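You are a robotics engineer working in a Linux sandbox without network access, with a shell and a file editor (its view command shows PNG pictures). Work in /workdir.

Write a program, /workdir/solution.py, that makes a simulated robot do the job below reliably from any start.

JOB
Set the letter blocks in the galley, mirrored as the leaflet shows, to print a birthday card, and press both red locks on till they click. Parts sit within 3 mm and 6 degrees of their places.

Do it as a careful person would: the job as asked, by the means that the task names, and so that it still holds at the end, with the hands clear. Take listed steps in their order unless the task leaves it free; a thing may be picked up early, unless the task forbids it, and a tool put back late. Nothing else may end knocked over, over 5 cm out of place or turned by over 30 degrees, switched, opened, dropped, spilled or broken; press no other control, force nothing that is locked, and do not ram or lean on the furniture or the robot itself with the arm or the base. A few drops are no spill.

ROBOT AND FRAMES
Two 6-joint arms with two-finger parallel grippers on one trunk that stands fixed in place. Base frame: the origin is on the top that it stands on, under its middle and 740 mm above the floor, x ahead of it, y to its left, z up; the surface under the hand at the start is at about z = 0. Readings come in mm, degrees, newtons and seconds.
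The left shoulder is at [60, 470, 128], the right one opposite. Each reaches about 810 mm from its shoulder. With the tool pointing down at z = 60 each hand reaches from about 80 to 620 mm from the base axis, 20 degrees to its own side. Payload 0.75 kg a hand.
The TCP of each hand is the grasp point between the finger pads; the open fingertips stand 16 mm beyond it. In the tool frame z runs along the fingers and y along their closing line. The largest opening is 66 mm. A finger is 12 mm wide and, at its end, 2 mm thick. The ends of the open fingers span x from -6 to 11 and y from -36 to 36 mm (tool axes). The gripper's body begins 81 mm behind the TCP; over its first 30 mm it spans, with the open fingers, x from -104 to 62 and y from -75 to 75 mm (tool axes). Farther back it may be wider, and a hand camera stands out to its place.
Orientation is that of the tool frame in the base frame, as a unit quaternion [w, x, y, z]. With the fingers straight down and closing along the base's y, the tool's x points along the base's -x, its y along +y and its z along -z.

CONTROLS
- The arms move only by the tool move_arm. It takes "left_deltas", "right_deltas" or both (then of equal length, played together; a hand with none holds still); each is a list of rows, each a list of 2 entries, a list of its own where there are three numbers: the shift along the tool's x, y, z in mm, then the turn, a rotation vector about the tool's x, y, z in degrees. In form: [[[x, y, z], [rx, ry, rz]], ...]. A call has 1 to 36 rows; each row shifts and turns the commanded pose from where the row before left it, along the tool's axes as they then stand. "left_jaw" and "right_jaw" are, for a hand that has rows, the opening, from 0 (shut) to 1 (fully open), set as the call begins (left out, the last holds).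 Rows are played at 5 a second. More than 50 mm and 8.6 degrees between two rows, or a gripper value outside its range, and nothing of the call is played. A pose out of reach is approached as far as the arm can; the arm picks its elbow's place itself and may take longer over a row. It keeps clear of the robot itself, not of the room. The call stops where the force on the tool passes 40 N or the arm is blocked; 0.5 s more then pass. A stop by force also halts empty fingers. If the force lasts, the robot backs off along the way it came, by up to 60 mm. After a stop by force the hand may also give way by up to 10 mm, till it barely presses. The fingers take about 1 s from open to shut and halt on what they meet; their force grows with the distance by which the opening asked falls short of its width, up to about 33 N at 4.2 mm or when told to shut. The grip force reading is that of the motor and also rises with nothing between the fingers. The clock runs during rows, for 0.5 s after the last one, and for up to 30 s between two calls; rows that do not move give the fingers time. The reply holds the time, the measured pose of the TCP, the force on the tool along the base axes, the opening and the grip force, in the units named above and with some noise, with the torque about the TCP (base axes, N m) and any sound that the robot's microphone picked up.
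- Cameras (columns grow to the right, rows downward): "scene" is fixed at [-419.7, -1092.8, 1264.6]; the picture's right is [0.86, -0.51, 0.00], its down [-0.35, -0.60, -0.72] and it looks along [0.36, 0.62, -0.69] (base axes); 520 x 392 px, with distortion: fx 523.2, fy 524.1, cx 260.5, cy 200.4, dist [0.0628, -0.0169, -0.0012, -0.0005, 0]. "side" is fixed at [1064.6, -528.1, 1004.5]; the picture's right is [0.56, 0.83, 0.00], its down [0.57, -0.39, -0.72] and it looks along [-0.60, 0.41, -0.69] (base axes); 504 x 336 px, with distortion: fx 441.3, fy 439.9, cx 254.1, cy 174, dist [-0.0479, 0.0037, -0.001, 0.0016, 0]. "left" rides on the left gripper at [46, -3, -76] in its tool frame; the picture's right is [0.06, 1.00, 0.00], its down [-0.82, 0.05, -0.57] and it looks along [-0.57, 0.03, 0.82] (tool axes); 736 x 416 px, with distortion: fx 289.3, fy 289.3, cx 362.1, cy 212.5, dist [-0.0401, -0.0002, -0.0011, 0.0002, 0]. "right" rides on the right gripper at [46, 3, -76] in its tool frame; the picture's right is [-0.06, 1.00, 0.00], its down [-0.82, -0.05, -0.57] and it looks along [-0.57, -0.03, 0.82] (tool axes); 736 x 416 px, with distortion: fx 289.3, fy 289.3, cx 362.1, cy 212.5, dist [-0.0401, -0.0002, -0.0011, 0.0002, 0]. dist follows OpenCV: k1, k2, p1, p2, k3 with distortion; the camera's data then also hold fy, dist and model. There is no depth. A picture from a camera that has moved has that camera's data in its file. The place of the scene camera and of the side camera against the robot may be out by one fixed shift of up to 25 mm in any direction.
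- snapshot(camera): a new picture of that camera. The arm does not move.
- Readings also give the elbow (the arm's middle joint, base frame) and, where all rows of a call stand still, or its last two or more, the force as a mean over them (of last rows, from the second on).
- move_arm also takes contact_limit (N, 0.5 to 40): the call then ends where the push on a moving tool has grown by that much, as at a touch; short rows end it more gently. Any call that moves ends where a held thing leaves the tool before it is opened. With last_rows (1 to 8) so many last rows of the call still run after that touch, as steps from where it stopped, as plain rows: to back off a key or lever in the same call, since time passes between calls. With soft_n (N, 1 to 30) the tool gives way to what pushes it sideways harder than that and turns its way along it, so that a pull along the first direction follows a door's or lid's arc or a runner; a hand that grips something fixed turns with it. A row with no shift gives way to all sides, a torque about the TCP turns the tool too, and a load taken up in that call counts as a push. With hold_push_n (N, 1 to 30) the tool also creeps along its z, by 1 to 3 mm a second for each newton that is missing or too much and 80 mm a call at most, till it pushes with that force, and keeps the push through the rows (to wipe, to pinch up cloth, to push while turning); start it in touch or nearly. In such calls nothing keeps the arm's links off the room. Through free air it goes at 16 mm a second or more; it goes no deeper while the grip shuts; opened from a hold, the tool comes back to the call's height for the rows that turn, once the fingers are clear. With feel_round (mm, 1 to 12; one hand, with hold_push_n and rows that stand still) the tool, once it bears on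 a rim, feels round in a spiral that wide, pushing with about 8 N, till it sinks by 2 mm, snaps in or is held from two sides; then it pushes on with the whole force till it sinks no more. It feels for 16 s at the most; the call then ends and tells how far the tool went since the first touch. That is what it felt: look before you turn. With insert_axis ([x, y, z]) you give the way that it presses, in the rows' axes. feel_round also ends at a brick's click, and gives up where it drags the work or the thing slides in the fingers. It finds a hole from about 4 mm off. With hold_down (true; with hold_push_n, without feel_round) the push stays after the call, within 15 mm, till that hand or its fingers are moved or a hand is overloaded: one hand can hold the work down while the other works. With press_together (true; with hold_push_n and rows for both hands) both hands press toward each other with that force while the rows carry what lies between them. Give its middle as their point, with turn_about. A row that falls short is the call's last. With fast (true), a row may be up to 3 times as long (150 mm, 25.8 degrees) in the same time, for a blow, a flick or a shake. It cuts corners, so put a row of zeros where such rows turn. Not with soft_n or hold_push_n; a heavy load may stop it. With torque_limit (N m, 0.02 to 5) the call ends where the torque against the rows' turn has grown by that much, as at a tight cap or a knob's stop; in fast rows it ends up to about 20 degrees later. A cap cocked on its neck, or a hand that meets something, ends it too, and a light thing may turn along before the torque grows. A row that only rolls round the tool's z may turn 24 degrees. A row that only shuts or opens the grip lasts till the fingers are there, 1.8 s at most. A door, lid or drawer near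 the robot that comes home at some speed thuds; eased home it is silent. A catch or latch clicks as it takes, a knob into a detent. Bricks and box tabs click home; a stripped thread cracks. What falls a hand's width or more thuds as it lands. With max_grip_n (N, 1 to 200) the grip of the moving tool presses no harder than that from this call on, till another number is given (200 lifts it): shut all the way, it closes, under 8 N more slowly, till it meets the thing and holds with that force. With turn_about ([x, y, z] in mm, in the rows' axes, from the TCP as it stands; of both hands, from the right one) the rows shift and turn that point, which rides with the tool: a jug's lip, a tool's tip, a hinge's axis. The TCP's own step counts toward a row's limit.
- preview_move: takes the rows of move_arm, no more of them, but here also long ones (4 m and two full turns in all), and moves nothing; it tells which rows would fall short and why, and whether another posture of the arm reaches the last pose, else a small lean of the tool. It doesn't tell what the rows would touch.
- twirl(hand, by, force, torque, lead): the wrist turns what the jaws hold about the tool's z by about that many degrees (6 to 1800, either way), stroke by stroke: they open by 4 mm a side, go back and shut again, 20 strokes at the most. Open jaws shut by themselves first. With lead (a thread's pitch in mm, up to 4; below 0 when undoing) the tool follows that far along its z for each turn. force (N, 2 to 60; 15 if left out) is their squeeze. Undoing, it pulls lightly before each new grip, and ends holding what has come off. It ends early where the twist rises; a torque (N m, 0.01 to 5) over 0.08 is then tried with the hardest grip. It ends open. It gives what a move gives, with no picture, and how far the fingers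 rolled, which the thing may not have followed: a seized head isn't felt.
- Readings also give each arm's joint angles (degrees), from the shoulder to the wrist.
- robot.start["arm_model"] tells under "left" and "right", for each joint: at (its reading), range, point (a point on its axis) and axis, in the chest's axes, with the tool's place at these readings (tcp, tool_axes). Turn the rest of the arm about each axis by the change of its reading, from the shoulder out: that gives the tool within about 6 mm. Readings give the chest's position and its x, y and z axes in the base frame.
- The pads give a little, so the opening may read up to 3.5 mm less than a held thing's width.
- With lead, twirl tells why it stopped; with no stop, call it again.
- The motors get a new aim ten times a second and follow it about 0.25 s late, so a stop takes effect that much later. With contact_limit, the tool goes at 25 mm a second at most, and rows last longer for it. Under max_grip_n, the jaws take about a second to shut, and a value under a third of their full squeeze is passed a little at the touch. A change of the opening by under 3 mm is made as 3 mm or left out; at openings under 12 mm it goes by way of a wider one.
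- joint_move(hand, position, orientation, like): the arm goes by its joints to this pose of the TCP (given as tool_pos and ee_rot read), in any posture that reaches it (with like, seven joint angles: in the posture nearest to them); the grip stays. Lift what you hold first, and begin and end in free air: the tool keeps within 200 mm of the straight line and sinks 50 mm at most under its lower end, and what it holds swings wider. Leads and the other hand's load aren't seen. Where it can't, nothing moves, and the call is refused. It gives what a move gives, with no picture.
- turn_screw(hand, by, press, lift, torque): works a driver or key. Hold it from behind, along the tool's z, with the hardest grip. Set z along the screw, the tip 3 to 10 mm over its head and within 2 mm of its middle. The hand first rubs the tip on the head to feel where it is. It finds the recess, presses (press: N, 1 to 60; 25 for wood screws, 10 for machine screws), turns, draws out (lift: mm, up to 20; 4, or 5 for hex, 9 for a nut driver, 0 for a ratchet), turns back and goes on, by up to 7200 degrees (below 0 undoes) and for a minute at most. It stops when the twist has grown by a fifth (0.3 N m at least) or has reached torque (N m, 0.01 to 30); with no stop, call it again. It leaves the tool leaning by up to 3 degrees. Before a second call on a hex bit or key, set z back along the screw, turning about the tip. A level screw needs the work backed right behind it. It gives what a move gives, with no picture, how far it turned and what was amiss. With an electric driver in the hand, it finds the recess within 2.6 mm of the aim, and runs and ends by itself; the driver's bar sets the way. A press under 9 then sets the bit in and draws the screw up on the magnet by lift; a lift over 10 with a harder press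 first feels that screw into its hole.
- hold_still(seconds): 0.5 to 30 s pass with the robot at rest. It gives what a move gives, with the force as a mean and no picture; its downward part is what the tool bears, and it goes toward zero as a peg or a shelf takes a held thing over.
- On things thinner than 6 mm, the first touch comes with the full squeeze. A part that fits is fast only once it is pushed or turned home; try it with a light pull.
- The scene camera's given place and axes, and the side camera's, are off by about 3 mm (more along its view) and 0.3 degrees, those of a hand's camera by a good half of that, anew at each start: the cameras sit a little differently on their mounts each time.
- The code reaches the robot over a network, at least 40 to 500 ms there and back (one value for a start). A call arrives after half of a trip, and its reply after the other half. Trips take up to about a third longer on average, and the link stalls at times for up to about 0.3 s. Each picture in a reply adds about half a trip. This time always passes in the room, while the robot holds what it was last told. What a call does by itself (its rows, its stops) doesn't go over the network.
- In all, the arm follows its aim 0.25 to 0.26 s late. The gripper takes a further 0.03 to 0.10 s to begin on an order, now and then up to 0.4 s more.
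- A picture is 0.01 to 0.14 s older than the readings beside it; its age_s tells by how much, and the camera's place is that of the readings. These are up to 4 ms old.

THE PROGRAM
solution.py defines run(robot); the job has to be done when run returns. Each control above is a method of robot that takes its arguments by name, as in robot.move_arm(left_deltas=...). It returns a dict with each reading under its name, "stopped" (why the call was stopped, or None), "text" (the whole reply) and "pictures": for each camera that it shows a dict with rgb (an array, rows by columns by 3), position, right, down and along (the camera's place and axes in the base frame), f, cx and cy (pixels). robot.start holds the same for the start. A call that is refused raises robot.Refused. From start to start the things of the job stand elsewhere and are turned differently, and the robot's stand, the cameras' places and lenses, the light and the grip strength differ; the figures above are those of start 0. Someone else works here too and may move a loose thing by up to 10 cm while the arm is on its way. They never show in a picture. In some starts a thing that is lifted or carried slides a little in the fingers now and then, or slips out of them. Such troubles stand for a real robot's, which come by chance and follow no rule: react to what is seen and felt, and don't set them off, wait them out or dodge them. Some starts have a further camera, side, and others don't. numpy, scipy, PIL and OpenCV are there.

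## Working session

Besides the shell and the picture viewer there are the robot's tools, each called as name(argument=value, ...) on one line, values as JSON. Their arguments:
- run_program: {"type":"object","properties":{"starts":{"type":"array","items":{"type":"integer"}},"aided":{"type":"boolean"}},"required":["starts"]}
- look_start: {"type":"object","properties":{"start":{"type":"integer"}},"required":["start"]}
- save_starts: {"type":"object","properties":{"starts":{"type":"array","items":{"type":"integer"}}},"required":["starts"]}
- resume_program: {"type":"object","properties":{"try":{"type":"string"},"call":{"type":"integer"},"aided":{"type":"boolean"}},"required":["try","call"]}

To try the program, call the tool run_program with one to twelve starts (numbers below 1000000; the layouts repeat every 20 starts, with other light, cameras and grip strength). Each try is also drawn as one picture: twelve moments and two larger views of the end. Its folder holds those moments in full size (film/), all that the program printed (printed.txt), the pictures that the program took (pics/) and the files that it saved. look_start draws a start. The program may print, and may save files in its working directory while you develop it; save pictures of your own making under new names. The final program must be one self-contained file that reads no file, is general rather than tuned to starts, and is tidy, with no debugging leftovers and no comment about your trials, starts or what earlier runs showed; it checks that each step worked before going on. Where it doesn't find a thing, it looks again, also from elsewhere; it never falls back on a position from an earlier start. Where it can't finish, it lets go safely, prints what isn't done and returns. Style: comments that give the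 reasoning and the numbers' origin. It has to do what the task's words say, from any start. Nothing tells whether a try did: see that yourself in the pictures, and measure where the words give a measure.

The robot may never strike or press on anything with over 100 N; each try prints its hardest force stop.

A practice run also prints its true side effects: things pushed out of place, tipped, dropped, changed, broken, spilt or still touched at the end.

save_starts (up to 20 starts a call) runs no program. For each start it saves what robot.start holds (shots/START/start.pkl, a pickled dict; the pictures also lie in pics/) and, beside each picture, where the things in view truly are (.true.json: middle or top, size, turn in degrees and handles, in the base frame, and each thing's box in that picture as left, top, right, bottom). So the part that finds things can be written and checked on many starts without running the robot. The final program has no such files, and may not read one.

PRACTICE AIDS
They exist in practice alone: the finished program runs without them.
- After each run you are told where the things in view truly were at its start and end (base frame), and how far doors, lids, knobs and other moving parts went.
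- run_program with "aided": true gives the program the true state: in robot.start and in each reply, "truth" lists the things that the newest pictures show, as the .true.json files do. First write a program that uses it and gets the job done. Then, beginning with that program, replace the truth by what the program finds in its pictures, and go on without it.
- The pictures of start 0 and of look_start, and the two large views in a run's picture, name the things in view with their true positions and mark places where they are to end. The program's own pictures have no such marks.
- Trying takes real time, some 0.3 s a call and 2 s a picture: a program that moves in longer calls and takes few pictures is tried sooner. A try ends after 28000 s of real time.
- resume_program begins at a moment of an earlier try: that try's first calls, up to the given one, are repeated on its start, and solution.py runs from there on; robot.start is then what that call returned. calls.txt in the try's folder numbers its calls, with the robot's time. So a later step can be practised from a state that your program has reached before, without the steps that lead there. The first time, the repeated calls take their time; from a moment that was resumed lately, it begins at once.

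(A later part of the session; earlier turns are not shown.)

```bash
cd /workdir && cat src/f_job.py | sed -n 1,300p
```

```text
# ---------------------------------------------------------------------------------------------- the job

class Job:
    def __init__(self, robot):
        self.calibration = Calibration()
        self.arms = {hand: Arm(robot, hand, self.calibration) for hand in SHOULDERS}
        self.scene = Scene(self.calibration)
        self.planner = Planner(self.scene)
        self.working = None         # the arm that isn't parked
        self.taken_from = None      # where the held part stood
        self.lost_at = np.eye(4)    # where a part was last missed
        self.dropped = None         # the kind of a part that has slipped out and hasn't been looked for
        self.failed = []            # plans that didn't work out

    # ------------------------------------------------------------------------------------------ getting about

    @staticmethod
    def parking(arm):
        return shift(290, arm.side * 390, 220) @ DOWN

    def use(self, hand):
        """Only one arm is out at a time."""
        if self.working and self.working.hand != hand:
            self.travel(self.working, self.parking(self.working), FULL_OPENING)
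        self.working = self.arms.get(hand)
        return self.working

    def rise(self, arm, step=12):
        """Straight up, until the fingertips are as high as when carrying."""
        lack = CARRY + GRIP_HEIGHT - apply(arm.tool, TIP)[2]
        if lack > 6:
            arm.move(shift(z=lack) @ arm.tool, step=step)
        if not arm.aim_known:
            arm.jump(arm.tool)

    def travel(self, arm, goal, opening=None):
        """To a pose at carrying height or above: straight if that is clear, else by way of roomier places."""
        self.rise(arm)
        start = arm.tool

        def drawn_in(T, share):
            easy = np.array([330, arm.side * 230, max(T[2, 3], 110)])
            return shift(*(share * (easy - T[:3, 3]))) @ T
        for share in (0, 0.3, 0.6, 1):
            path = arm.route([drawn_in(start, share), drawn_in(goal, share), goal] if share else [goal])
            tools = np.array([self.calibration.tool(arm.hand, q) for q in path])
            if (share == 1 or self.planner.keeps_clear(tools)) and arm.can_follow(path):
                if arm.follow(path, opening):
                    return
                break
        raise Setback("the arm can't get there")

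    # ------------------------------------------------------------------------------------------ looking round

    @staticmethod
    def survey_poses(arm, shifted):
        """Views of the arm's half of the table. From this height each one adds a strip 100 mm deep."""
        return [shift(x, arm.side * (y - shifted), 220 - shifted) @ turn(Z, shifted) @ DOWN for x, y in
                ((235, 330), (320, 340), (405, 340), (405, 150), (320, 130), (235, 110), (150, 110), (160, 260))]

    def pictures_from(self, arm, poses):
        pictures = []
        for T in poses:
            self.travel(arm, T, FULL_OPENING)
            pictures.append(arm.snapshot())
        return pictures

    def view_of(self, T, height, spins, best_lean=0):
        """An arm and its pose for looking down on a frame's origin, with the tool spun by one of these angles."""
        views = [(self.planner.strain(hand, view) + 0.5 * (self.arms[hand] is not self.working) + abs(lean - best_lean) / 20,
                  hand, view) for hand in self.arms for spin in spins for lean in (0, 12, -12, 24, -24)
                 for view in [level(T) @ turn(Z, spin) @ turn(Y, lean) @ shift(z=height) @ DOWN]]
        strain, hand, view = min(views, key=lambda v: v[0])
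        if not np.isfinite(strain):
            raise Setback("there is no way to look there")
        return self.use(hand), view

    def galley_views(self, arm):
        """Pictures of the galley with the wrist turned and leant in several ways, which sets its errors apart."""
        pictures = []
        for along, spin, lean in ((70, 0, 12), (-70, 60, -12), (-70, 180, 12), (70, -100, -12)):
            view = self.calibration.galley() @ shift(along, 0, 140) @ turn(Z, spin) @ turn(Y, lean) @ DOWN
            for share in np.arange(0, 0.6, 0.1):
                nearer = shift(*(share * (np.array([230, arm.side * 300, 140]) - view[:3, 3]))) @ view
                if self.planner.strain(arm.hand, nearer) < 1.2:
                    self.travel(arm, nearer)
                    pictures.append(arm.snapshot())
                    self.scene.fit_galley(pictures[-1])
                    break
        return pictures

    def explore(self):
        """Finds the galley, calibrates each arm on it, and then finds the leaflet, the parts and the bare table."""
        for arm in self.arms.values():
            arm.jump(self.parking(arm))
        everything, surveys = [], []
        for hand in self.arms:
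            arm = self.use(hand)
            for shifted in (0, 30, -20):
                pictures = self.pictures_from(arm, self.survey_poses(arm, shifted))
                nominal = inverse(self.calibration.mounts[hand])
                self.calibration.shift_fingers(hand, finger_offset(pictures, nominal))
                for picture in pictures:
                    picture.hide_fingers(inverse(self.calibration.mount(hand)), arm.opening, 3)
                middle = [p for p in pictures if abs(p.read[1, 3]) < 200]
                if everything and sum(bool(self.scene.fit_galley(p)) for p in self.scene.fullest_first(middle)) >= 2:
                    break
                if self.scene.find_galley(middle):
                    break
            else:
                raise Setback("the galley isn't to be seen")
            surveys += pictures
            pictures = pictures + self.galley_views(arm)
            # The first fits were linearised far from the truth; go over them again.
            self.calibration.forget(hand)
            self.calibration.loosen_galley(2, 0.5)
            for picture in self.scene.fullest_first(pictures):
                self.scene.fit_galley(picture)
            everything += pictures
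            log("calibration", hand, self.calibration.x[Calibration.FIRST[hand]:][:16], self.calibration.x[32:])   #D
        scene = self.scene
        leaflet = find_leaflet(everything, [scene.camera(p) for p in everything])
        scene.leaflet = leaflet or Leaflet(520)
        self.take_stock(surveys)
        if not leaflet:         # then allow for one right behind the farthest thing
            outline = apply(self.calibration.galley(), GALLEY_EDGES[:, :3])
            scene.leaflet = Leaflet(max([outline[:, X].max()] + [p.T[X, 3] + 20 for p in scene.parts]) + 15)
        scene.find_free_spots(surveys)
        log("spots", len(scene.free_spots))   #D
        log("parts", *[f"{p.kind}{np.round(p.T[:3, 3])}/{heading(p.T):.0f}/{p.score:.2f}" for p in self.scene.parts])   #D

    def take_stock(self, pictures):
        for picture in pictures:
            x, y, z = self.scene.camera(picture)[:3, 3]
            self.scene.look_for_parts(picture, (x, y, TRAY_FLOOR / 2), (-0.1 * z, 0.9 * z), (-z, z))

    def examine(self, kind, spot):
        """Looks at something unexplained from all round and at a slant, as a lying block has its letter on a side."""
        pictures = []
        for spin in (0, 90, 180, 270):
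            with suppress(Setback):
                arm, view = self.view_of(shift(*spot, 10), 75, (spin, spin - 30, spin + 30), best_lean=-24)
                pictures += self.pictures_from(arm, [view])
        known = len(self.scene.parts)
        for picture in pictures:
            self.scene.look_for_parts(picture, (*spot, TRAY_FLOOR / 2), (-40, 40), (-40, 40))
        log("  examine", kind, spot, len(pictures), len(self.scene.parts) - known)   #D
        if len(pictures) > 1 and len(self.scene.parts) <= known:
            self.scene.make_out(pictures, kind, spot)

    def search(self, kind):
        """Looks for another part of a kind, beginning where one was last missed; tells whether one is found."""
        def count():
            return sum(p.kind == kind for p in self.scene.parts)
        known, near = count(), self.lost_at
        for shifted in (0, 30, -20):
            examined = []
            for arm in sorted(self.arms.values(), key=lambda arm: -arm.side * near[1, 3]):
                for view in sorted(self.survey_poses(arm, shifted), key=lambda view: apart(view, near)):
                    pictures = self.pictures_from(self.use(arm.hand), [view])
                    self.take_stock(pictures)
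                    for spot in self.scene.odd_spots(pictures[0], kind):
                        if count() <= known and all(np.linalg.norm(spot - old) > 30 for old in examined):
                            examined.append(spot)
                            self.examine(kind, spot)
                    if count() > known:
                        return True
        return False

    def find_galley_again(self):
        for shifted in (0, 30):
            for hand in self.arms:
                arm = self.use(hand)
                pictures = self.pictures_from(arm, self.survey_poses(arm, shifted)[3:7])
                if self.scene.find_galley(pictures):
                    return
        raise Setback("the galley isn't to be seen")

    def look_at_hand(self, arm, just_taken=False):
        """A picture that updates the pose of the part in the hand, if there is one."""
        picture = arm.snapshot()
        if self.scene.held and not (self.holding(arm) and self.scene.see_held(picture, just_taken)):
            raise Setback("the part has slipped")
        return picture

    def look_at_galley(self, arm):
        """A picture that also updates the galley's pose, which each touch may shift a little."""
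        picture = self.look_at_hand(arm)
        for distance, angle in ((0.6, 0.25), (8, 3)):
            self.calibration.loosen_galley(distance, angle)
            if self.scene.fit_galley(picture):
                return picture
        self.scene.galley_lost = True
        raise Setback("the galley isn't where it was")

    # ------------------------------------------------------------------------------------------ picking up

    def choose(self, place):
        """The easiest plan for a place, or None. Where a letter comes twice, the other place gets its due.

        Loose parts in the galley come out first; only the last of them may go straight to the place."""
        scene = self.scene
        in_the_way = scene.in_the_way()
        parts = in_the_way[:1] or [p for p in scene.parts if p.kind == place.kind]
        later = [p for p in scene.places if p.kind == place.kind and p.found is None and p is not place]
        if in_the_way and [p.kind for p in in_the_way] != [place.kind]:
            place = None

        def plans(part, target):
            return self.planner.plans(part, target, [p for p in scene.parts if p is not part] + scene.set_parts(),
                                      scene.set_parts())

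        def due(part):
            if not later or len(parts) < 2:
                return 0
            return min([p.cost for other in parts if other is not part for p in plans(other, later[0])[:1]] + [5])

        def distrust(plan):
            alike = [old for old in self.failed if old.hand == plan.hand and apart(old.part.T, plan.part.T) < 15]
            turns = [untwist(inverse(old.facing @ old.grasp) @ plan.facing @ plan.grasp)[3:] for old in alike]
            return sum(0.2 + max(0, 1 - np.linalg.norm(angle) / 24) for angle in turns)
        options = [(plan.cost + extra + distrust(plan), plan)
                   for part in parts for extra in [due(part)] for plan in plans(part, place)]
        return min(options, key=lambda option: option[0])[1] if options else None

    def look_at_part(self, arm, part):
        """A close look at a part; returns it as it is now."""
        picture = arm.snapshot()
        self.scene.parts.remove(part)
        if upright(part.T):
            seen = self.scene.look_for_parts(picture, part.T[:3, 3], (-50, 50), (-50, 50))
        else:
            seen = self.scene.see_lying(picture, part)
        same = [p for p in seen if p in self.scene.parts and p.kind == part.kind and apart(p.T, part.T) < 20]
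        if not same:
            self.lost_at = part.T
            raise Setback("the part isn't where it was")
        log("  part", part.kind, untwist(inverse(part.T) @ same[0].T), f"z {same[0].T[2, 3]:.1f} score {same[0].score:.2f}")   #D
        return same[0]

    def pick(self, plan):
        arm, part, grasp = self.use(plan.hand), plan.part, plan.grasp
        foot, extent = footing(part.kind, part.T)
        meant = settled(part.kind, part.T) @ plan.facing @ foot
        hover = shift(z=extent[Z] + 8 - apply(grasp, TIP)[Z])
        self.travel(arm, at_height(meant, CARRY) @ grasp, plan.opening)
        if not arm.can_follow(arm.route([shift(z=-3) @ meant @ grasp])):
            raise Setback("the arm can't get down there")
        # Look from carrying height, then again with the fingertips 8 mm over the part.
        for again in (True, False):
            part = self.look_at_part(arm, part)
            foot, _ = footing(part.kind, part.T)
            if part.kind == LOCK and abs(foot[Z, Z]) > 0.5:       # on end it is the same all round
                part.T = part.T @ turn(Z, foot[Z, Z] * heading(inverse(part.T @ foot) @ meant))
            now = min((settled(part.kind, part.T) @ f @ foot for f in look_alikes(part)),
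                      key=lambda T: abs(heading(inverse(meant) @ T)))
            if abs(heading(inverse(meant) @ now)) > 12:
                raise Setback("the part has been turned")
            meant = now
            if again:
                arm.move(hover @ meant @ grasp, step=12)
        width = extent[X if abs(grasp[X, Y]) > 0.5 else Y]
        arm.settle(inverse(grasp), hover @ meant, (plan.opening - width) / 2 - 2, 5)
        arm.move(meant @ grasp, step=7, free=False)
        miss = arm.settle(inverse(grasp), meant, 1.8, 1.8)
        if np.abs(miss[:3]).max() > 3.5:
            raise Setback("the fingers don't get down round the part")
        arm.grip(0)
        log("  gripped", arm.opening, width)   #D
        if not width - 4.5 < arm.opening < width + 2:        # the pads give by up to 3.5 mm
            arm.grip(plan.opening)
            raise Setback("the fingers didn't close on the part")
        self.scene.parts.remove(part)
        self.taken_from = level(meant)
        # The pads centre the part and square it up; what is left is how it sits between them.
        held = inverse(arm.tool) @ meant
        pitch = untwist(held @ grasp)[3 + Y]
        held = shift(held[X, 3], 0, held[Z, 3]) @ turn(Y, pitch) @ shift(*-inverse(grasp)[:3, 3]) @ inverse(grasp)
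        self.scene.held = Part(part.kind, held @ inverse(foot))
        self.rise(arm)
        if upright(part.T):
            self.look_at_hand(arm, just_taken=True)
        log("  in hand", untwist(grasp @ self.scene.held.T @ foot))   #D
        return arm

    # ------------------------------------------------------------------------------------------ putting down

    @staticmethod
    def holding(arm):
        """Told to shut, the fingers stay apart only on a part; the thinnest is 12.5 mm."""
        return arm.opening > 6

    def let_go(self, arm):
        """Opens by 6 mm a side, which fits between the two lines, and goes straight up."""
        arm.relax()
        arm.grip(arm.opening + 13)      # the pads were squeezed by a millimetre
        self.scene.held = None
        self.rise(arm, step=8)
```

```bash
cd /workdir && cat src/f_job.py | sed -n 300,600p
```

```text
    def held_footing(self, arm):
        return footing(self.scene.held.kind, arm.tool @ self.scene.held.T)[0]

    def put_down(self, arm, spot, tipped=False):
        """Puts the held part on a free spot, as it is or tipped onto its next face."""
        held, foot = self.scene.held, self.held_footing(arm)
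        if tipped:
            foot = tipped_foot(held.kind, foot)
        self.travel(arm, at_height(spot, CARRY) @ inverse(held.T @ foot))
        if not self.holding(arm):
            raise Setback("the part has slipped")
        if not tipped and upright(arm.tool @ held.T):
            self.scene.see_held(arm.snapshot())
        arm.move(shift(z=12) @ spot @ inverse(held.T @ foot), step=12)
        arm.lower(held.T @ foot, shift(z=-8) @ spot)
        self.leave_loose(arm)

    def leave_loose(self, arm):
        held, foot = self.scene.held, self.held_footing(arm)
        self.scene.parts.append(Part(held.kind, at_height(level(arm.tool @ held.T @ foot), 0) @ inverse(foot)))
        self.let_go(arm)

    def in_galley(self, arm):
        """The held part's pose in the galley's frame."""
        return inverse(self.scene.galley) @ arm.tool @ self.scene.held.T

    def bring_over(self, arm, T):
        """Brings the held part to T in the galley's frame, with a look from carrying height and one from there."""
        scene = self.scene
        self.travel(arm, self.calibration.galley() @ at_height(T, CARRY) @ inverse(scene.held.T))
        self.look_at_galley(arm)
        arm.move(scene.galley @ T @ inverse(scene.held.T), step=10)
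        self.look_at_galley(arm)

    def leave(self, arm, place):
        """Lets go of the part at its place and checks how it sits."""
        place.found = self.in_galley(arm)
        self.let_go(arm)
        picture = self.look_at_galley(arm)
        if not (self.scene.see_set(picture, place) and place.suits(place.found, for_now=True)):
            self.scene.unset(self.inspect([place], for_now=True))
        elif place.before:
            self.scene.see_set(picture, place.before)

    def set_block(self, arm, place):
        """Puts the block into its channel 3.5 mm short of its neighbour, then pushes it up to its place.

        The arm strays by more than the 1.5 mm of play. So the block goes in on a slant: its low end dips into
        the channel with room to spare, and is moved up to the wall, where the high end drops off its rail."""
        scene, held = self.scene, self.scene.held
        lean = slant(arm.hand, place, scene.galley)
        low_side, dip = -np.sign(lean[Z, Y]), abs(lean[Z, Y]) * BLOCK_LENGTH / 2
        seat = shift(z=dip) @ place.T
        short = -3.5 + (min(0, place.before.found[X, 3] - place.before.T[X, 3]) if place.before else 0)
        self.bring_over(arm, at_height(shift(short - 1, -3 * low_side) @ seat, RAIL_TOP + dip + 6) @ lean)

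        def frame():
            return held.T @ inverse(lean)

        def miss():
            return untwist(inverse(seat) @ self.in_galley(arm) @ inverse(lean))

        def steer(x, y, z, step):
            arm.steer(frame(), scene.galley @ shift(x, y * low_side, z) @ seat, free=False, step=step)

        def inside():
            return miss()[Z] < 3 and abs(miss()[Y]) < 1.5

        def push_up():
            for beyond in (1, 2, 3.5, 5, 7, 9, 11):         # just off the floor, where it slides easily
                if miss()[X] > -0.3 or (inverse(before) @ scene.galley)[X, 3] > 1.2:    # there, or pushing the galley
                    break
                steer(beyond, 0, 2, step=2)
                self.look_at_galley(arm)
                log("  slide", beyond, miss(), (inverse(before) @ scene.galley)[:2, 3])   #D
            if miss()[Z] > 2.5:
                arm.lower(frame(), scene.galley @ shift(miss()[X], 0.5 * low_side, 1) @ seat)
                log("  sunk", miss())   #D
        # Over the seat, the block is at 8 mm with its low end on a rail, at 4 mm with its high end, else in.
        for attempt, aside in enumerate((3, 3, 4, 4, 5, 3)):
            if attempt % 2 == 0 or miss()[Z] > 7:
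                over = scene.galley @ shift(short, -aside * low_side) @ seat
                if arm.settle(frame(), at_height(over, RAIL_TOP + dip + 4), 1.5, 2.5)[Z] > 6:
                    raise Setback("something is in the block's way")
                arm.lower(frame(), shift(z=3) @ over)
                log("  dipped", aside, low_side, miss())   #D
            for beyond in (0.5, 2, 3.5, 5, 6.5, 8.5):       # bearing down lightly, or it drags the galley along
                if not 3 < miss()[Z] < 7 or miss()[Y] * low_side > 0.8:
                    break
                steer(short, beyond, miss()[Z] - 3, step=3)
                log("  swept", beyond, miss())   #D
            if 3 < miss()[Z] < 7:
                arm.lower(frame(), scene.galley @ shift(short, low_side, 1) @ seat)
            arm.relax()
            self.look_at_galley(arm)
            log("  peck", miss())   #D
            if not inside():
                continue
            before = scene.galley
            push_up()
            if inside() and miss()[X] < -1:         # it has strayed back while sinking
                push_up()
            if inside():
                return self.leave(arm, place)
        raise Setback("the block doesn't go into its channel")

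    def set_lock(self, arm, place):
        """Feels the lock onto its pin, whose chamfer forgives about a millimetre."""
        scene, held = self.scene, self.scene.held
        self.bring_over(arm, at_height(shift(-2) @ place.T, PIN_TOP + 6))       # clear of the last block
        clicks, as_taken = arm.clicks, held.T

        def miss():
            return untwist(inverse(place.T) @ self.in_galley(arm))

        def on_pin():
            return miss()[Z] < (PIN_TOP - FLOOR) / 2

        def sink(seat):
            arm.lower(held.T, scene.galley @ seat)
            self.look_at_galley(arm)
            log("  peck", offset, miss())   #D
            if not on_pin() and tilt(inverse(as_taken) @ held.T) > 6:       # it would only swivel further
                raise Setback("the lock has swivelled in the fingers")
        offsets = [radius * turn(Z, angle)[:2, X] for radius, angles in
                   ((0, (0, 0)), (1.3, (180, 0, 90, 270)), (2.2, range(180, 540, 45))) for angle in angles]
        for offset in offsets:
            seat = shift(*offset, -2) @ place.T
            arm.settle(held.T, scene.galley @ at_height(seat, PIN_TOP + 4), 0.6, 2.5, tries=6)
            sink(seat)
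            if not on_pin():        # it has strayed on the way down: rub it over the pin's top, up to where it was aimed
                way = unit(offset - miss()[:2])
                for lead in (1, 2, 3.5):
                    if on_pin() or way @ (miss()[:2] - offset) > 0.3:
                        break
                    arm.steer(held.T, scene.galley @ shift(*(lead * way), miss()[Z] - 1) @ seat, free=False, step=2)
                    log("  swept", lead, miss())   #D
                sink(seat)
            if on_pin():
                break
        else:
            raise Setback("the lock doesn't go onto its pin")
        try:
            self.leave(arm, place)
        finally:
            place.clicked = arm.clicks > clicks

    def press_lock(self, place):
        """Presses a lock from above with shut fingertips: a grip would slide at 25 N, and could pull it off again."""
        top = shift(z=LOCK_TOP) @ place.T
        arm, view = self.view_of(self.scene.galley @ top, 60, (0, 180))
        self.travel(arm, view, 45)
        self.look_at_galley(arm)
        tip = inverse(pose(Rotation.from_matrix(self.scene.galley[:3, :3].T @ view[:3, :3]), (0, 0, 0)) @ shift(*-TIP))
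        arm.move(self.scene.galley @ shift(z=8) @ top @ inverse(tip), 0, step=12)
        arm.grip(0)
        arm.settle(tip, self.scene.galley @ shift(z=6) @ top, 1.5, 3)
        clicks = arm.clicks
        arm.lower(tip, self.scene.galley @ shift(z=-4) @ top)
        if arm.clicks == clicks:
            arm.press()
        self.rise(arm)
        place.clicked = arm.clicks > clicks
        log("  clicked", place.clicked)   #D
        if not place.clicked:
            self.scene.unset(self.inspect([place]))

    # ------------------------------------------------------------------------------------------ the whole

    def inspect(self, places, for_now=False):
        """Looks at these set parts from above, in up to three ways; returns those that aren't seen to sit well."""
        scene, unsure = self.scene, list(places)
        for height, spins in ((120, (90, 270)), (90, (0, 180)), (150, (45, 135, 225, 315))):
            for _, y, _, _ in LINES:
                line = [p for p in unsure if p.T[Y, 3] == y]
                if line:
                    arm, view = self.view_of(scene.galley @ shift(np.mean([p.T[X, 3] for p in line]), y), height, spins)
                    self.travel(arm, view, FULL_OPENING)
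                    picture = self.look_at_galley(arm)
                    unsure = [p for p in unsure
                              if not (p in line and scene.see_set(picture, p) and p.suits(p.found, for_now))]
        return unsure

    def advance(self, place):
        """One step towards filling a place."""
        if self.dropped:            # it may have fallen into the galley
            kind, self.dropped = self.dropped, None
            self.search(kind)
        if place.found is not None:
            return self.press_lock(place)
        if place.kind == LOCK:      # the last chance to put a block right
            amiss = self.inspect([p for p in self.scene.places if p.kind != LOCK and not self.scene.line(p)[-1].done])
            if amiss:
                return self.scene.unset(amiss)
        plan = self.choose(place)
        if plan is None:
            if not self.search(place.kind):
                raise Impasse(f"no part for {place.name} is to be seen within reach")
            return
        log("==", place.name, plan.hand, f"cost {plan.cost:.2f} lean {180 - tilt(plan.grasp):.0f} open {plan.opening:.0f}", plan.part.kind, plan.part.T[:3, 3], "" if plan.stopover is None else plan.stopover[:2, 3], "tipped" * plan.tipped)   #D
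        self.failed.append(plan)
        arm = self.pick(plan)
        if plan.stopover is not None:
            self.put_down(arm, plan.stopover, plan.tipped)
        else:
            (self.set_lock if place.kind == LOCK else self.set_block)(arm, place)
        self.failed.pop()

    def free_hand(self):
        """After a setback: puts what is held on a free spot, else where it came from, else right here."""
        arm, scene = self.working, self.scene
        if scene.held and self.holding(arm):
            spots = self.planner.open_spots(scene.parts) + [self.taken_from]
            strain = self.planner.visit(arm.hand, spots, [inverse(scene.held.T @ self.held_footing(arm))])[:, 0]
            strain[-1] = 10
            with suppress(Setback):
                self.put_down(arm, spots[strain.argmin()])
        if scene.held and self.holding(arm):
            frame = scene.held.T @ self.held_footing(arm)
            arm.lower(frame, at_height(level(arm.tool @ frame), -8))
            self.leave_loose(arm)
        if scene.held:
            self.lost_at, self.dropped, scene.held = arm.tool, scene.held.kind, None
        if arm:
            self.rise(arm)

    def do(self):
        """Works through the places in order; returns those that don't look right at the end."""
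        self.explore()
        scene = self.scene
        steps = dict.fromkeys(scene.places + [None], 0)
        while True:
            place = next((p for p in scene.places if not p.done), None)
            steps[place] += 1
            if steps[place] > 20:
                raise Impasse("it has been tried often enough")
            try:
                if scene.galley_lost:
                    self.find_galley_again()
                elif place is None:
                    return self.inspect(scene.places)
                else:
                    self.advance(place)
            except Setback as setback:
                log("SETBACK", setback)   #D
                self.free_hand()

    def finish(self):
        """Leaves the hands empty and clear of the work."""
        self.free_hand()
        self.use(None)


def run(robot):
    job, doubtful = Job(robot), []
    try:
        doubtful = job.do()
    except (Impasse, Setback, robot.Refused) as trouble:
        print("Stopped:", trouble)
    finally:
        with suppress(Setback, robot.Refused):
            job.finish()
    missing = [place.name for place in job.scene.places if not place.done or place in doubtful]
    print("Not done: " + "; ".join(missing) if missing else "Both words are set and both locks have clicked.")
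```

```bash
cd /workdir && diff src_025/e_scene.py src/e_scene.py; diff src_025/b_vision.py src/b_vision.py; cat t_make2.py
```

```text
156a157
>         views = [(picture.for_outline(kind), base, mask) for picture, base, mask in views]
159,160c160,161
<         best = 0, None
<         for T in ways_to_lie(kind):
---
> 
>         def tried(T):
168,173c169,178
<             score = good / seen + 0.2 * marked
<             if good > 0.65 * seen and score > best[0]:
<                 best = score, T
<                 log("    lying", kind, good, seen, f"{marked:.2f}", T[:3, 3], T[2, :3], f"{heading(T):.0f}")   #D
<         if best[0]:
<             self.parts.append(Part(kind, best[1], 2.0))
---
>             return good / seen, marked, T
>         finds = []
>         for propped in (False, True):
>             finds += [find for find in map(tried, ways_to_lie(kind, propped)) if find[0] > 0.3]
>             if any(share > 0.75 and marked > -0.5 for share, marked, _ in finds):
>                 break
>         if finds:
>             share, marked, T = max(finds, key=lambda find: find[0] + 0.2 * find[1])
>             log("    lying", kind, propped, f"{share:.2f} {marked:.2f}", middle(kind, T)[:3, 3], T[2, :3], f"{heading(T):.0f}")   #D
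>             self.parts = [p for p in self.parts if p.kind != kind or apart(p.T, T) > 25] + [Part(kind, T, 2.0)]
195a201
>         sideways = 1.5 if just_taken else 0.2
197c203,204
<         def fitted(T, slide, sideways, turning, reaches):
---
>         def fitted(slide, turning, x=0, z=0, angle=0, reaches=(8, 5, 3, 2)):
>             guess = inverse(mount) @ shift(x, 0, z) @ shift(*PAD) @ turn(Y, angle) @ shift(*-PAD) @ self.held.T
199,206c206,215
<             return fit_edges(picture, model, T, cov, reaches, mask=everywhere)
<         sideways = 1.5 if just_taken else 0.2
<         still = fitted(prior, 0.15, 0.15, 0.2, [2, 2])
<         moved = fitted(prior, 2.5, sideways, 1 if kind == LOCK else 3, [8, 5, 3, 2])
<         if max(still.quality, moved.quality) < 0.55:
<             guesses = [inverse(mount) @ shift(x, 0, z) @ shift(*PAD) @ turn(Y, angle) @ shift(*-PAD) @ self.held.T
<                        for x in (-4, 0, 4) for z in (0, 6) for angle in (-30, -15, 0, 15, 30)]
<             other = max((fitted(T, 2.5, sideways, 5, [8, 5, 3, 2]) for T in guesses), key=lambda fit: fit.quality)
---
>             return fit_edges(picture, model, guess, cov, reaches, mask=everywhere)
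>         still, moved = fitted(0.15, 0.2, reaches=(2, 2)), fitted(2.5, 1 if kind == LOCK else 3)
>         if kind == LOCK and not just_taken:
>             # A lock that bears on its pin swivels, which looks much like a slide towards the camera, but is likelier.
>             swivels = {angle: fitted(0.5, 6, angle=angle) for angle in range(-40, 41, 10)}
>             other = swivels[max(swivels, key=lambda angle: swivels[angle].quality - abs(angle) / 500)]
>             moved = other if other.quality > moved.quality - 0.05 else moved
>         elif kind != LOCK and max(still.quality, moved.quality) < 0.55:
>             other = max((fitted(2.5, 5, x, z, angle) for x in (-4, 0, 4) for z in (0, 6) for angle in range(-30, 31, 15)),
>                         key=lambda fit: fit.quality)
26a27,36
>     def for_outline(self, kind):
>         """For a block, a copy with the galley's redder wood greyed out: a rail looks woodier than a block's shaded side."""
>         if kind == LOCK:
>             return self
>         r, g, b = cv2.split(self.rgb.astype(np.float32))
>         redder = np.clip((0.58 - (g - b) / np.maximum(r - b, 1)) / 0.16, 0, 1)      # a rail has 0.35, a block 0.65
>         other = copy(self)
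>         other.rgb = np.uint8(cv2.merge([r, g, b + redder * np.maximum(r - b, 0)]))
>         return other
> 
386,388c396,399
< def ways_to_lie(kind):
<     """A part's poses on each of its faces at every 15 degrees, with its middle at the origin."""
<     faces = [turn(X, angle) for angle in (0, 90, 180)]
---
> def ways_to_lie(kind, propped):
>     """A part's poses with its middle at the origin: on each of its faces, or else propped up on a rail or a rim."""
>     rolls = [roll for roll in range(0, 181 if kind == LOCK else 360, 30) if (roll % 90 > 0) == propped]
>     rests = [turn(X, roll) for roll in rolls]
390,392c401,403
<         faces += [turn(X, 270), turn(Y, 90), turn(Y, 270)]
<     return [turn(Z, angle) @ face @ shift(z=-size(kind)[Z] / 2) for face in faces
<             for angle in range(0, 1 if kind == LOCK and abs(face[Z, Z]) > 0.5 else 360, 15)]
---
>         rests += [turn(Y, roll) for roll in rolls if roll % 180] + [turn(X, 90) @ turn(Z, roll) for roll in rolls if propped]
>     return [turn(Z, angle) @ rest @ shift(z=-size(kind)[Z] / 2) for rest in rests
>             for angle in range(0, 1 if kind == LOCK and abs(rest[Z, Z]) > 0.99 else 360, 15)]
from replay import *
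import time
g=source();globals().update({k:v for k,v in g.items() if not k.startswith('__') and k!='run'})
def cases(sel=None):
    for f in sorted(glob.glob('make/*.pkl')):
        for o in pickle.load(open(f,'rb')):
            if sel and f"{o['run'][-3:]}@{o['call']}" not in sel:continue
            S=Scene(None);S.galley=o['galley'];S.parts=[Part(k,T) for k,T in o['parts']];P=[]
            for raw,cam,free in o['views']:
                p=Picture(raw);p.free=free;p.cam=cam;P.append(p)
            S.camera=lambda p:p.cam
            yield o,S,P
if __name__=='__main__':
    rows=[];g['log']=lambda *a:print('     ',*a)
    for o,S,P in cases(sys.argv[1:]):
        before=list(S.parts);t=time.time();S.make_out(P,o['kind'],o['spot']);p=S.parts[-1] if S.parts and S.parts[-1] not in before else None
        print(o['run'][-3:],o['call'],o['kind'],f'{time.time()-t:.0f}s','old',None if o['old'] is None else (middle(o['kind'],o['old'])[:3,3],o['old'][2,:3]),flush=True)
        ims=[]
        for q in P:
            im=q.rgb[:,:,::-1].copy();c=q.project(apply(inverse(q.cam),(*o['spot'],15)))
            im=cv2.resize(im,None,fx=2,fy=2)
            if p:
                T=inverse(q.cam)@p.T;e=part_edges(p.kind)(inverse(T)[:3,3])
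                for u in q.project(apply(T,e[:,:3]))[::2]:cv2.circle(im,tuple(int(v) for v in u*2+.5),1,(0,255,0),-1)
            ims.append(cv2.getRectSubPix(im,(260,260),tuple(float(v) for v in 2*c)))
        while len(ims)<4:ims.append(0*ims[0])
        rows.append(np.hstack(ims))
    cv2.imwrite('v/p.png',np.vstack(rows[:5]))
```

```bash
cd /workdir && sed -i 's/if find\[0\] > 0.3\]/if find[0] > 0.65]/' src/e_scene.py && time python3 t_make2.py 200@296 201@1012 201@1108 204@117 204@245 206@391 206@954 206@1043 208@186 210@107 2>&1 | grep -v leaflet | cut -c1-170
```

```text
          lying B False 0.83 2.00 [ 181.9  -129.21   12.87] [-1.   -0.    0.02] -58
200 296 B 3s old (array([ 181.92, -129.22,   12.85]), array([-1.  , -0.  ,  0.02]))
          lying lock False 0.96 3.00 [296.58 112.95  16.46] [0.01 1.   0.04] 146
201 1012 lock 1s old (array([296.58, 112.95,  16.46]), array([0.01, 1.  , 0.04]))
          lying lock False 0.95 3.00 [296.69 113.6   15.66] [0.   1.   0.04] 145
201 1108 lock 1s old (array([296.69, 113.6 ,  15.66]), array([0.  , 1.  , 0.04]))
          lying H False 0.81 1.00 [267.93  29.89  19.28] [1.   0.02 0.03] -118
204 117 H 3s old (array([267.72,  29.53,  19.34]), array([-1.  , -0.  ,  0.03]))
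          lying P False 0.95 1.00 [269.5  -76.87  11.7 ] [ 1.   -0.03 -0.02] -149
204 245 P 3s old (array([269.49, -76.86,  11.73]), array([ 1.  , -0.03, -0.02]))
          lying P False 0.92 1.00 [288.48 -19.92  17.24] [ 0.01 -1.    0.06] -93
206 391 P 3s old (array([288.46, -19.93,  17.26]), array([ 0.01, -1.  ,  0.06]))
          lying lock False 0.91 1.00 [ 223.17 -134.09   12.06] [-0.01  1.    0.01] 49
206 954 lock 1s old (array([ 223.17, -134.09,   12.06]), array([-0.01,  1.  ,  0.01]))
          lying lock False 0.86 1.50 [ 219.99 -131.04   14.48] [-0.05  1.    0.04] 45
206 1043 lock 1s old (array([ 219.99, -131.04,   14.48]), array([-0.05,  1.  ,  0.04]))
          lying A False 0.84 1.00 [277.22 198.85  17.3 ] [ 0.01  1.   -0.01] -14
208 186 A 3s old (array([277.28, 198.87,  17.27]), array([ 0.01,  1.  , -0.01]))
          lying H False 0.88 1.00 [ 292.71 -105.05   16.76] [ 0.02 -1.   -0.01] 14
210 107 H 3s old (array([ 293.07, -105.  ,   16.44]), array([ 0.  , -1.  , -0.01]))
real	0m21.399s
user	0m21.059s
sys	0m0.218s
```

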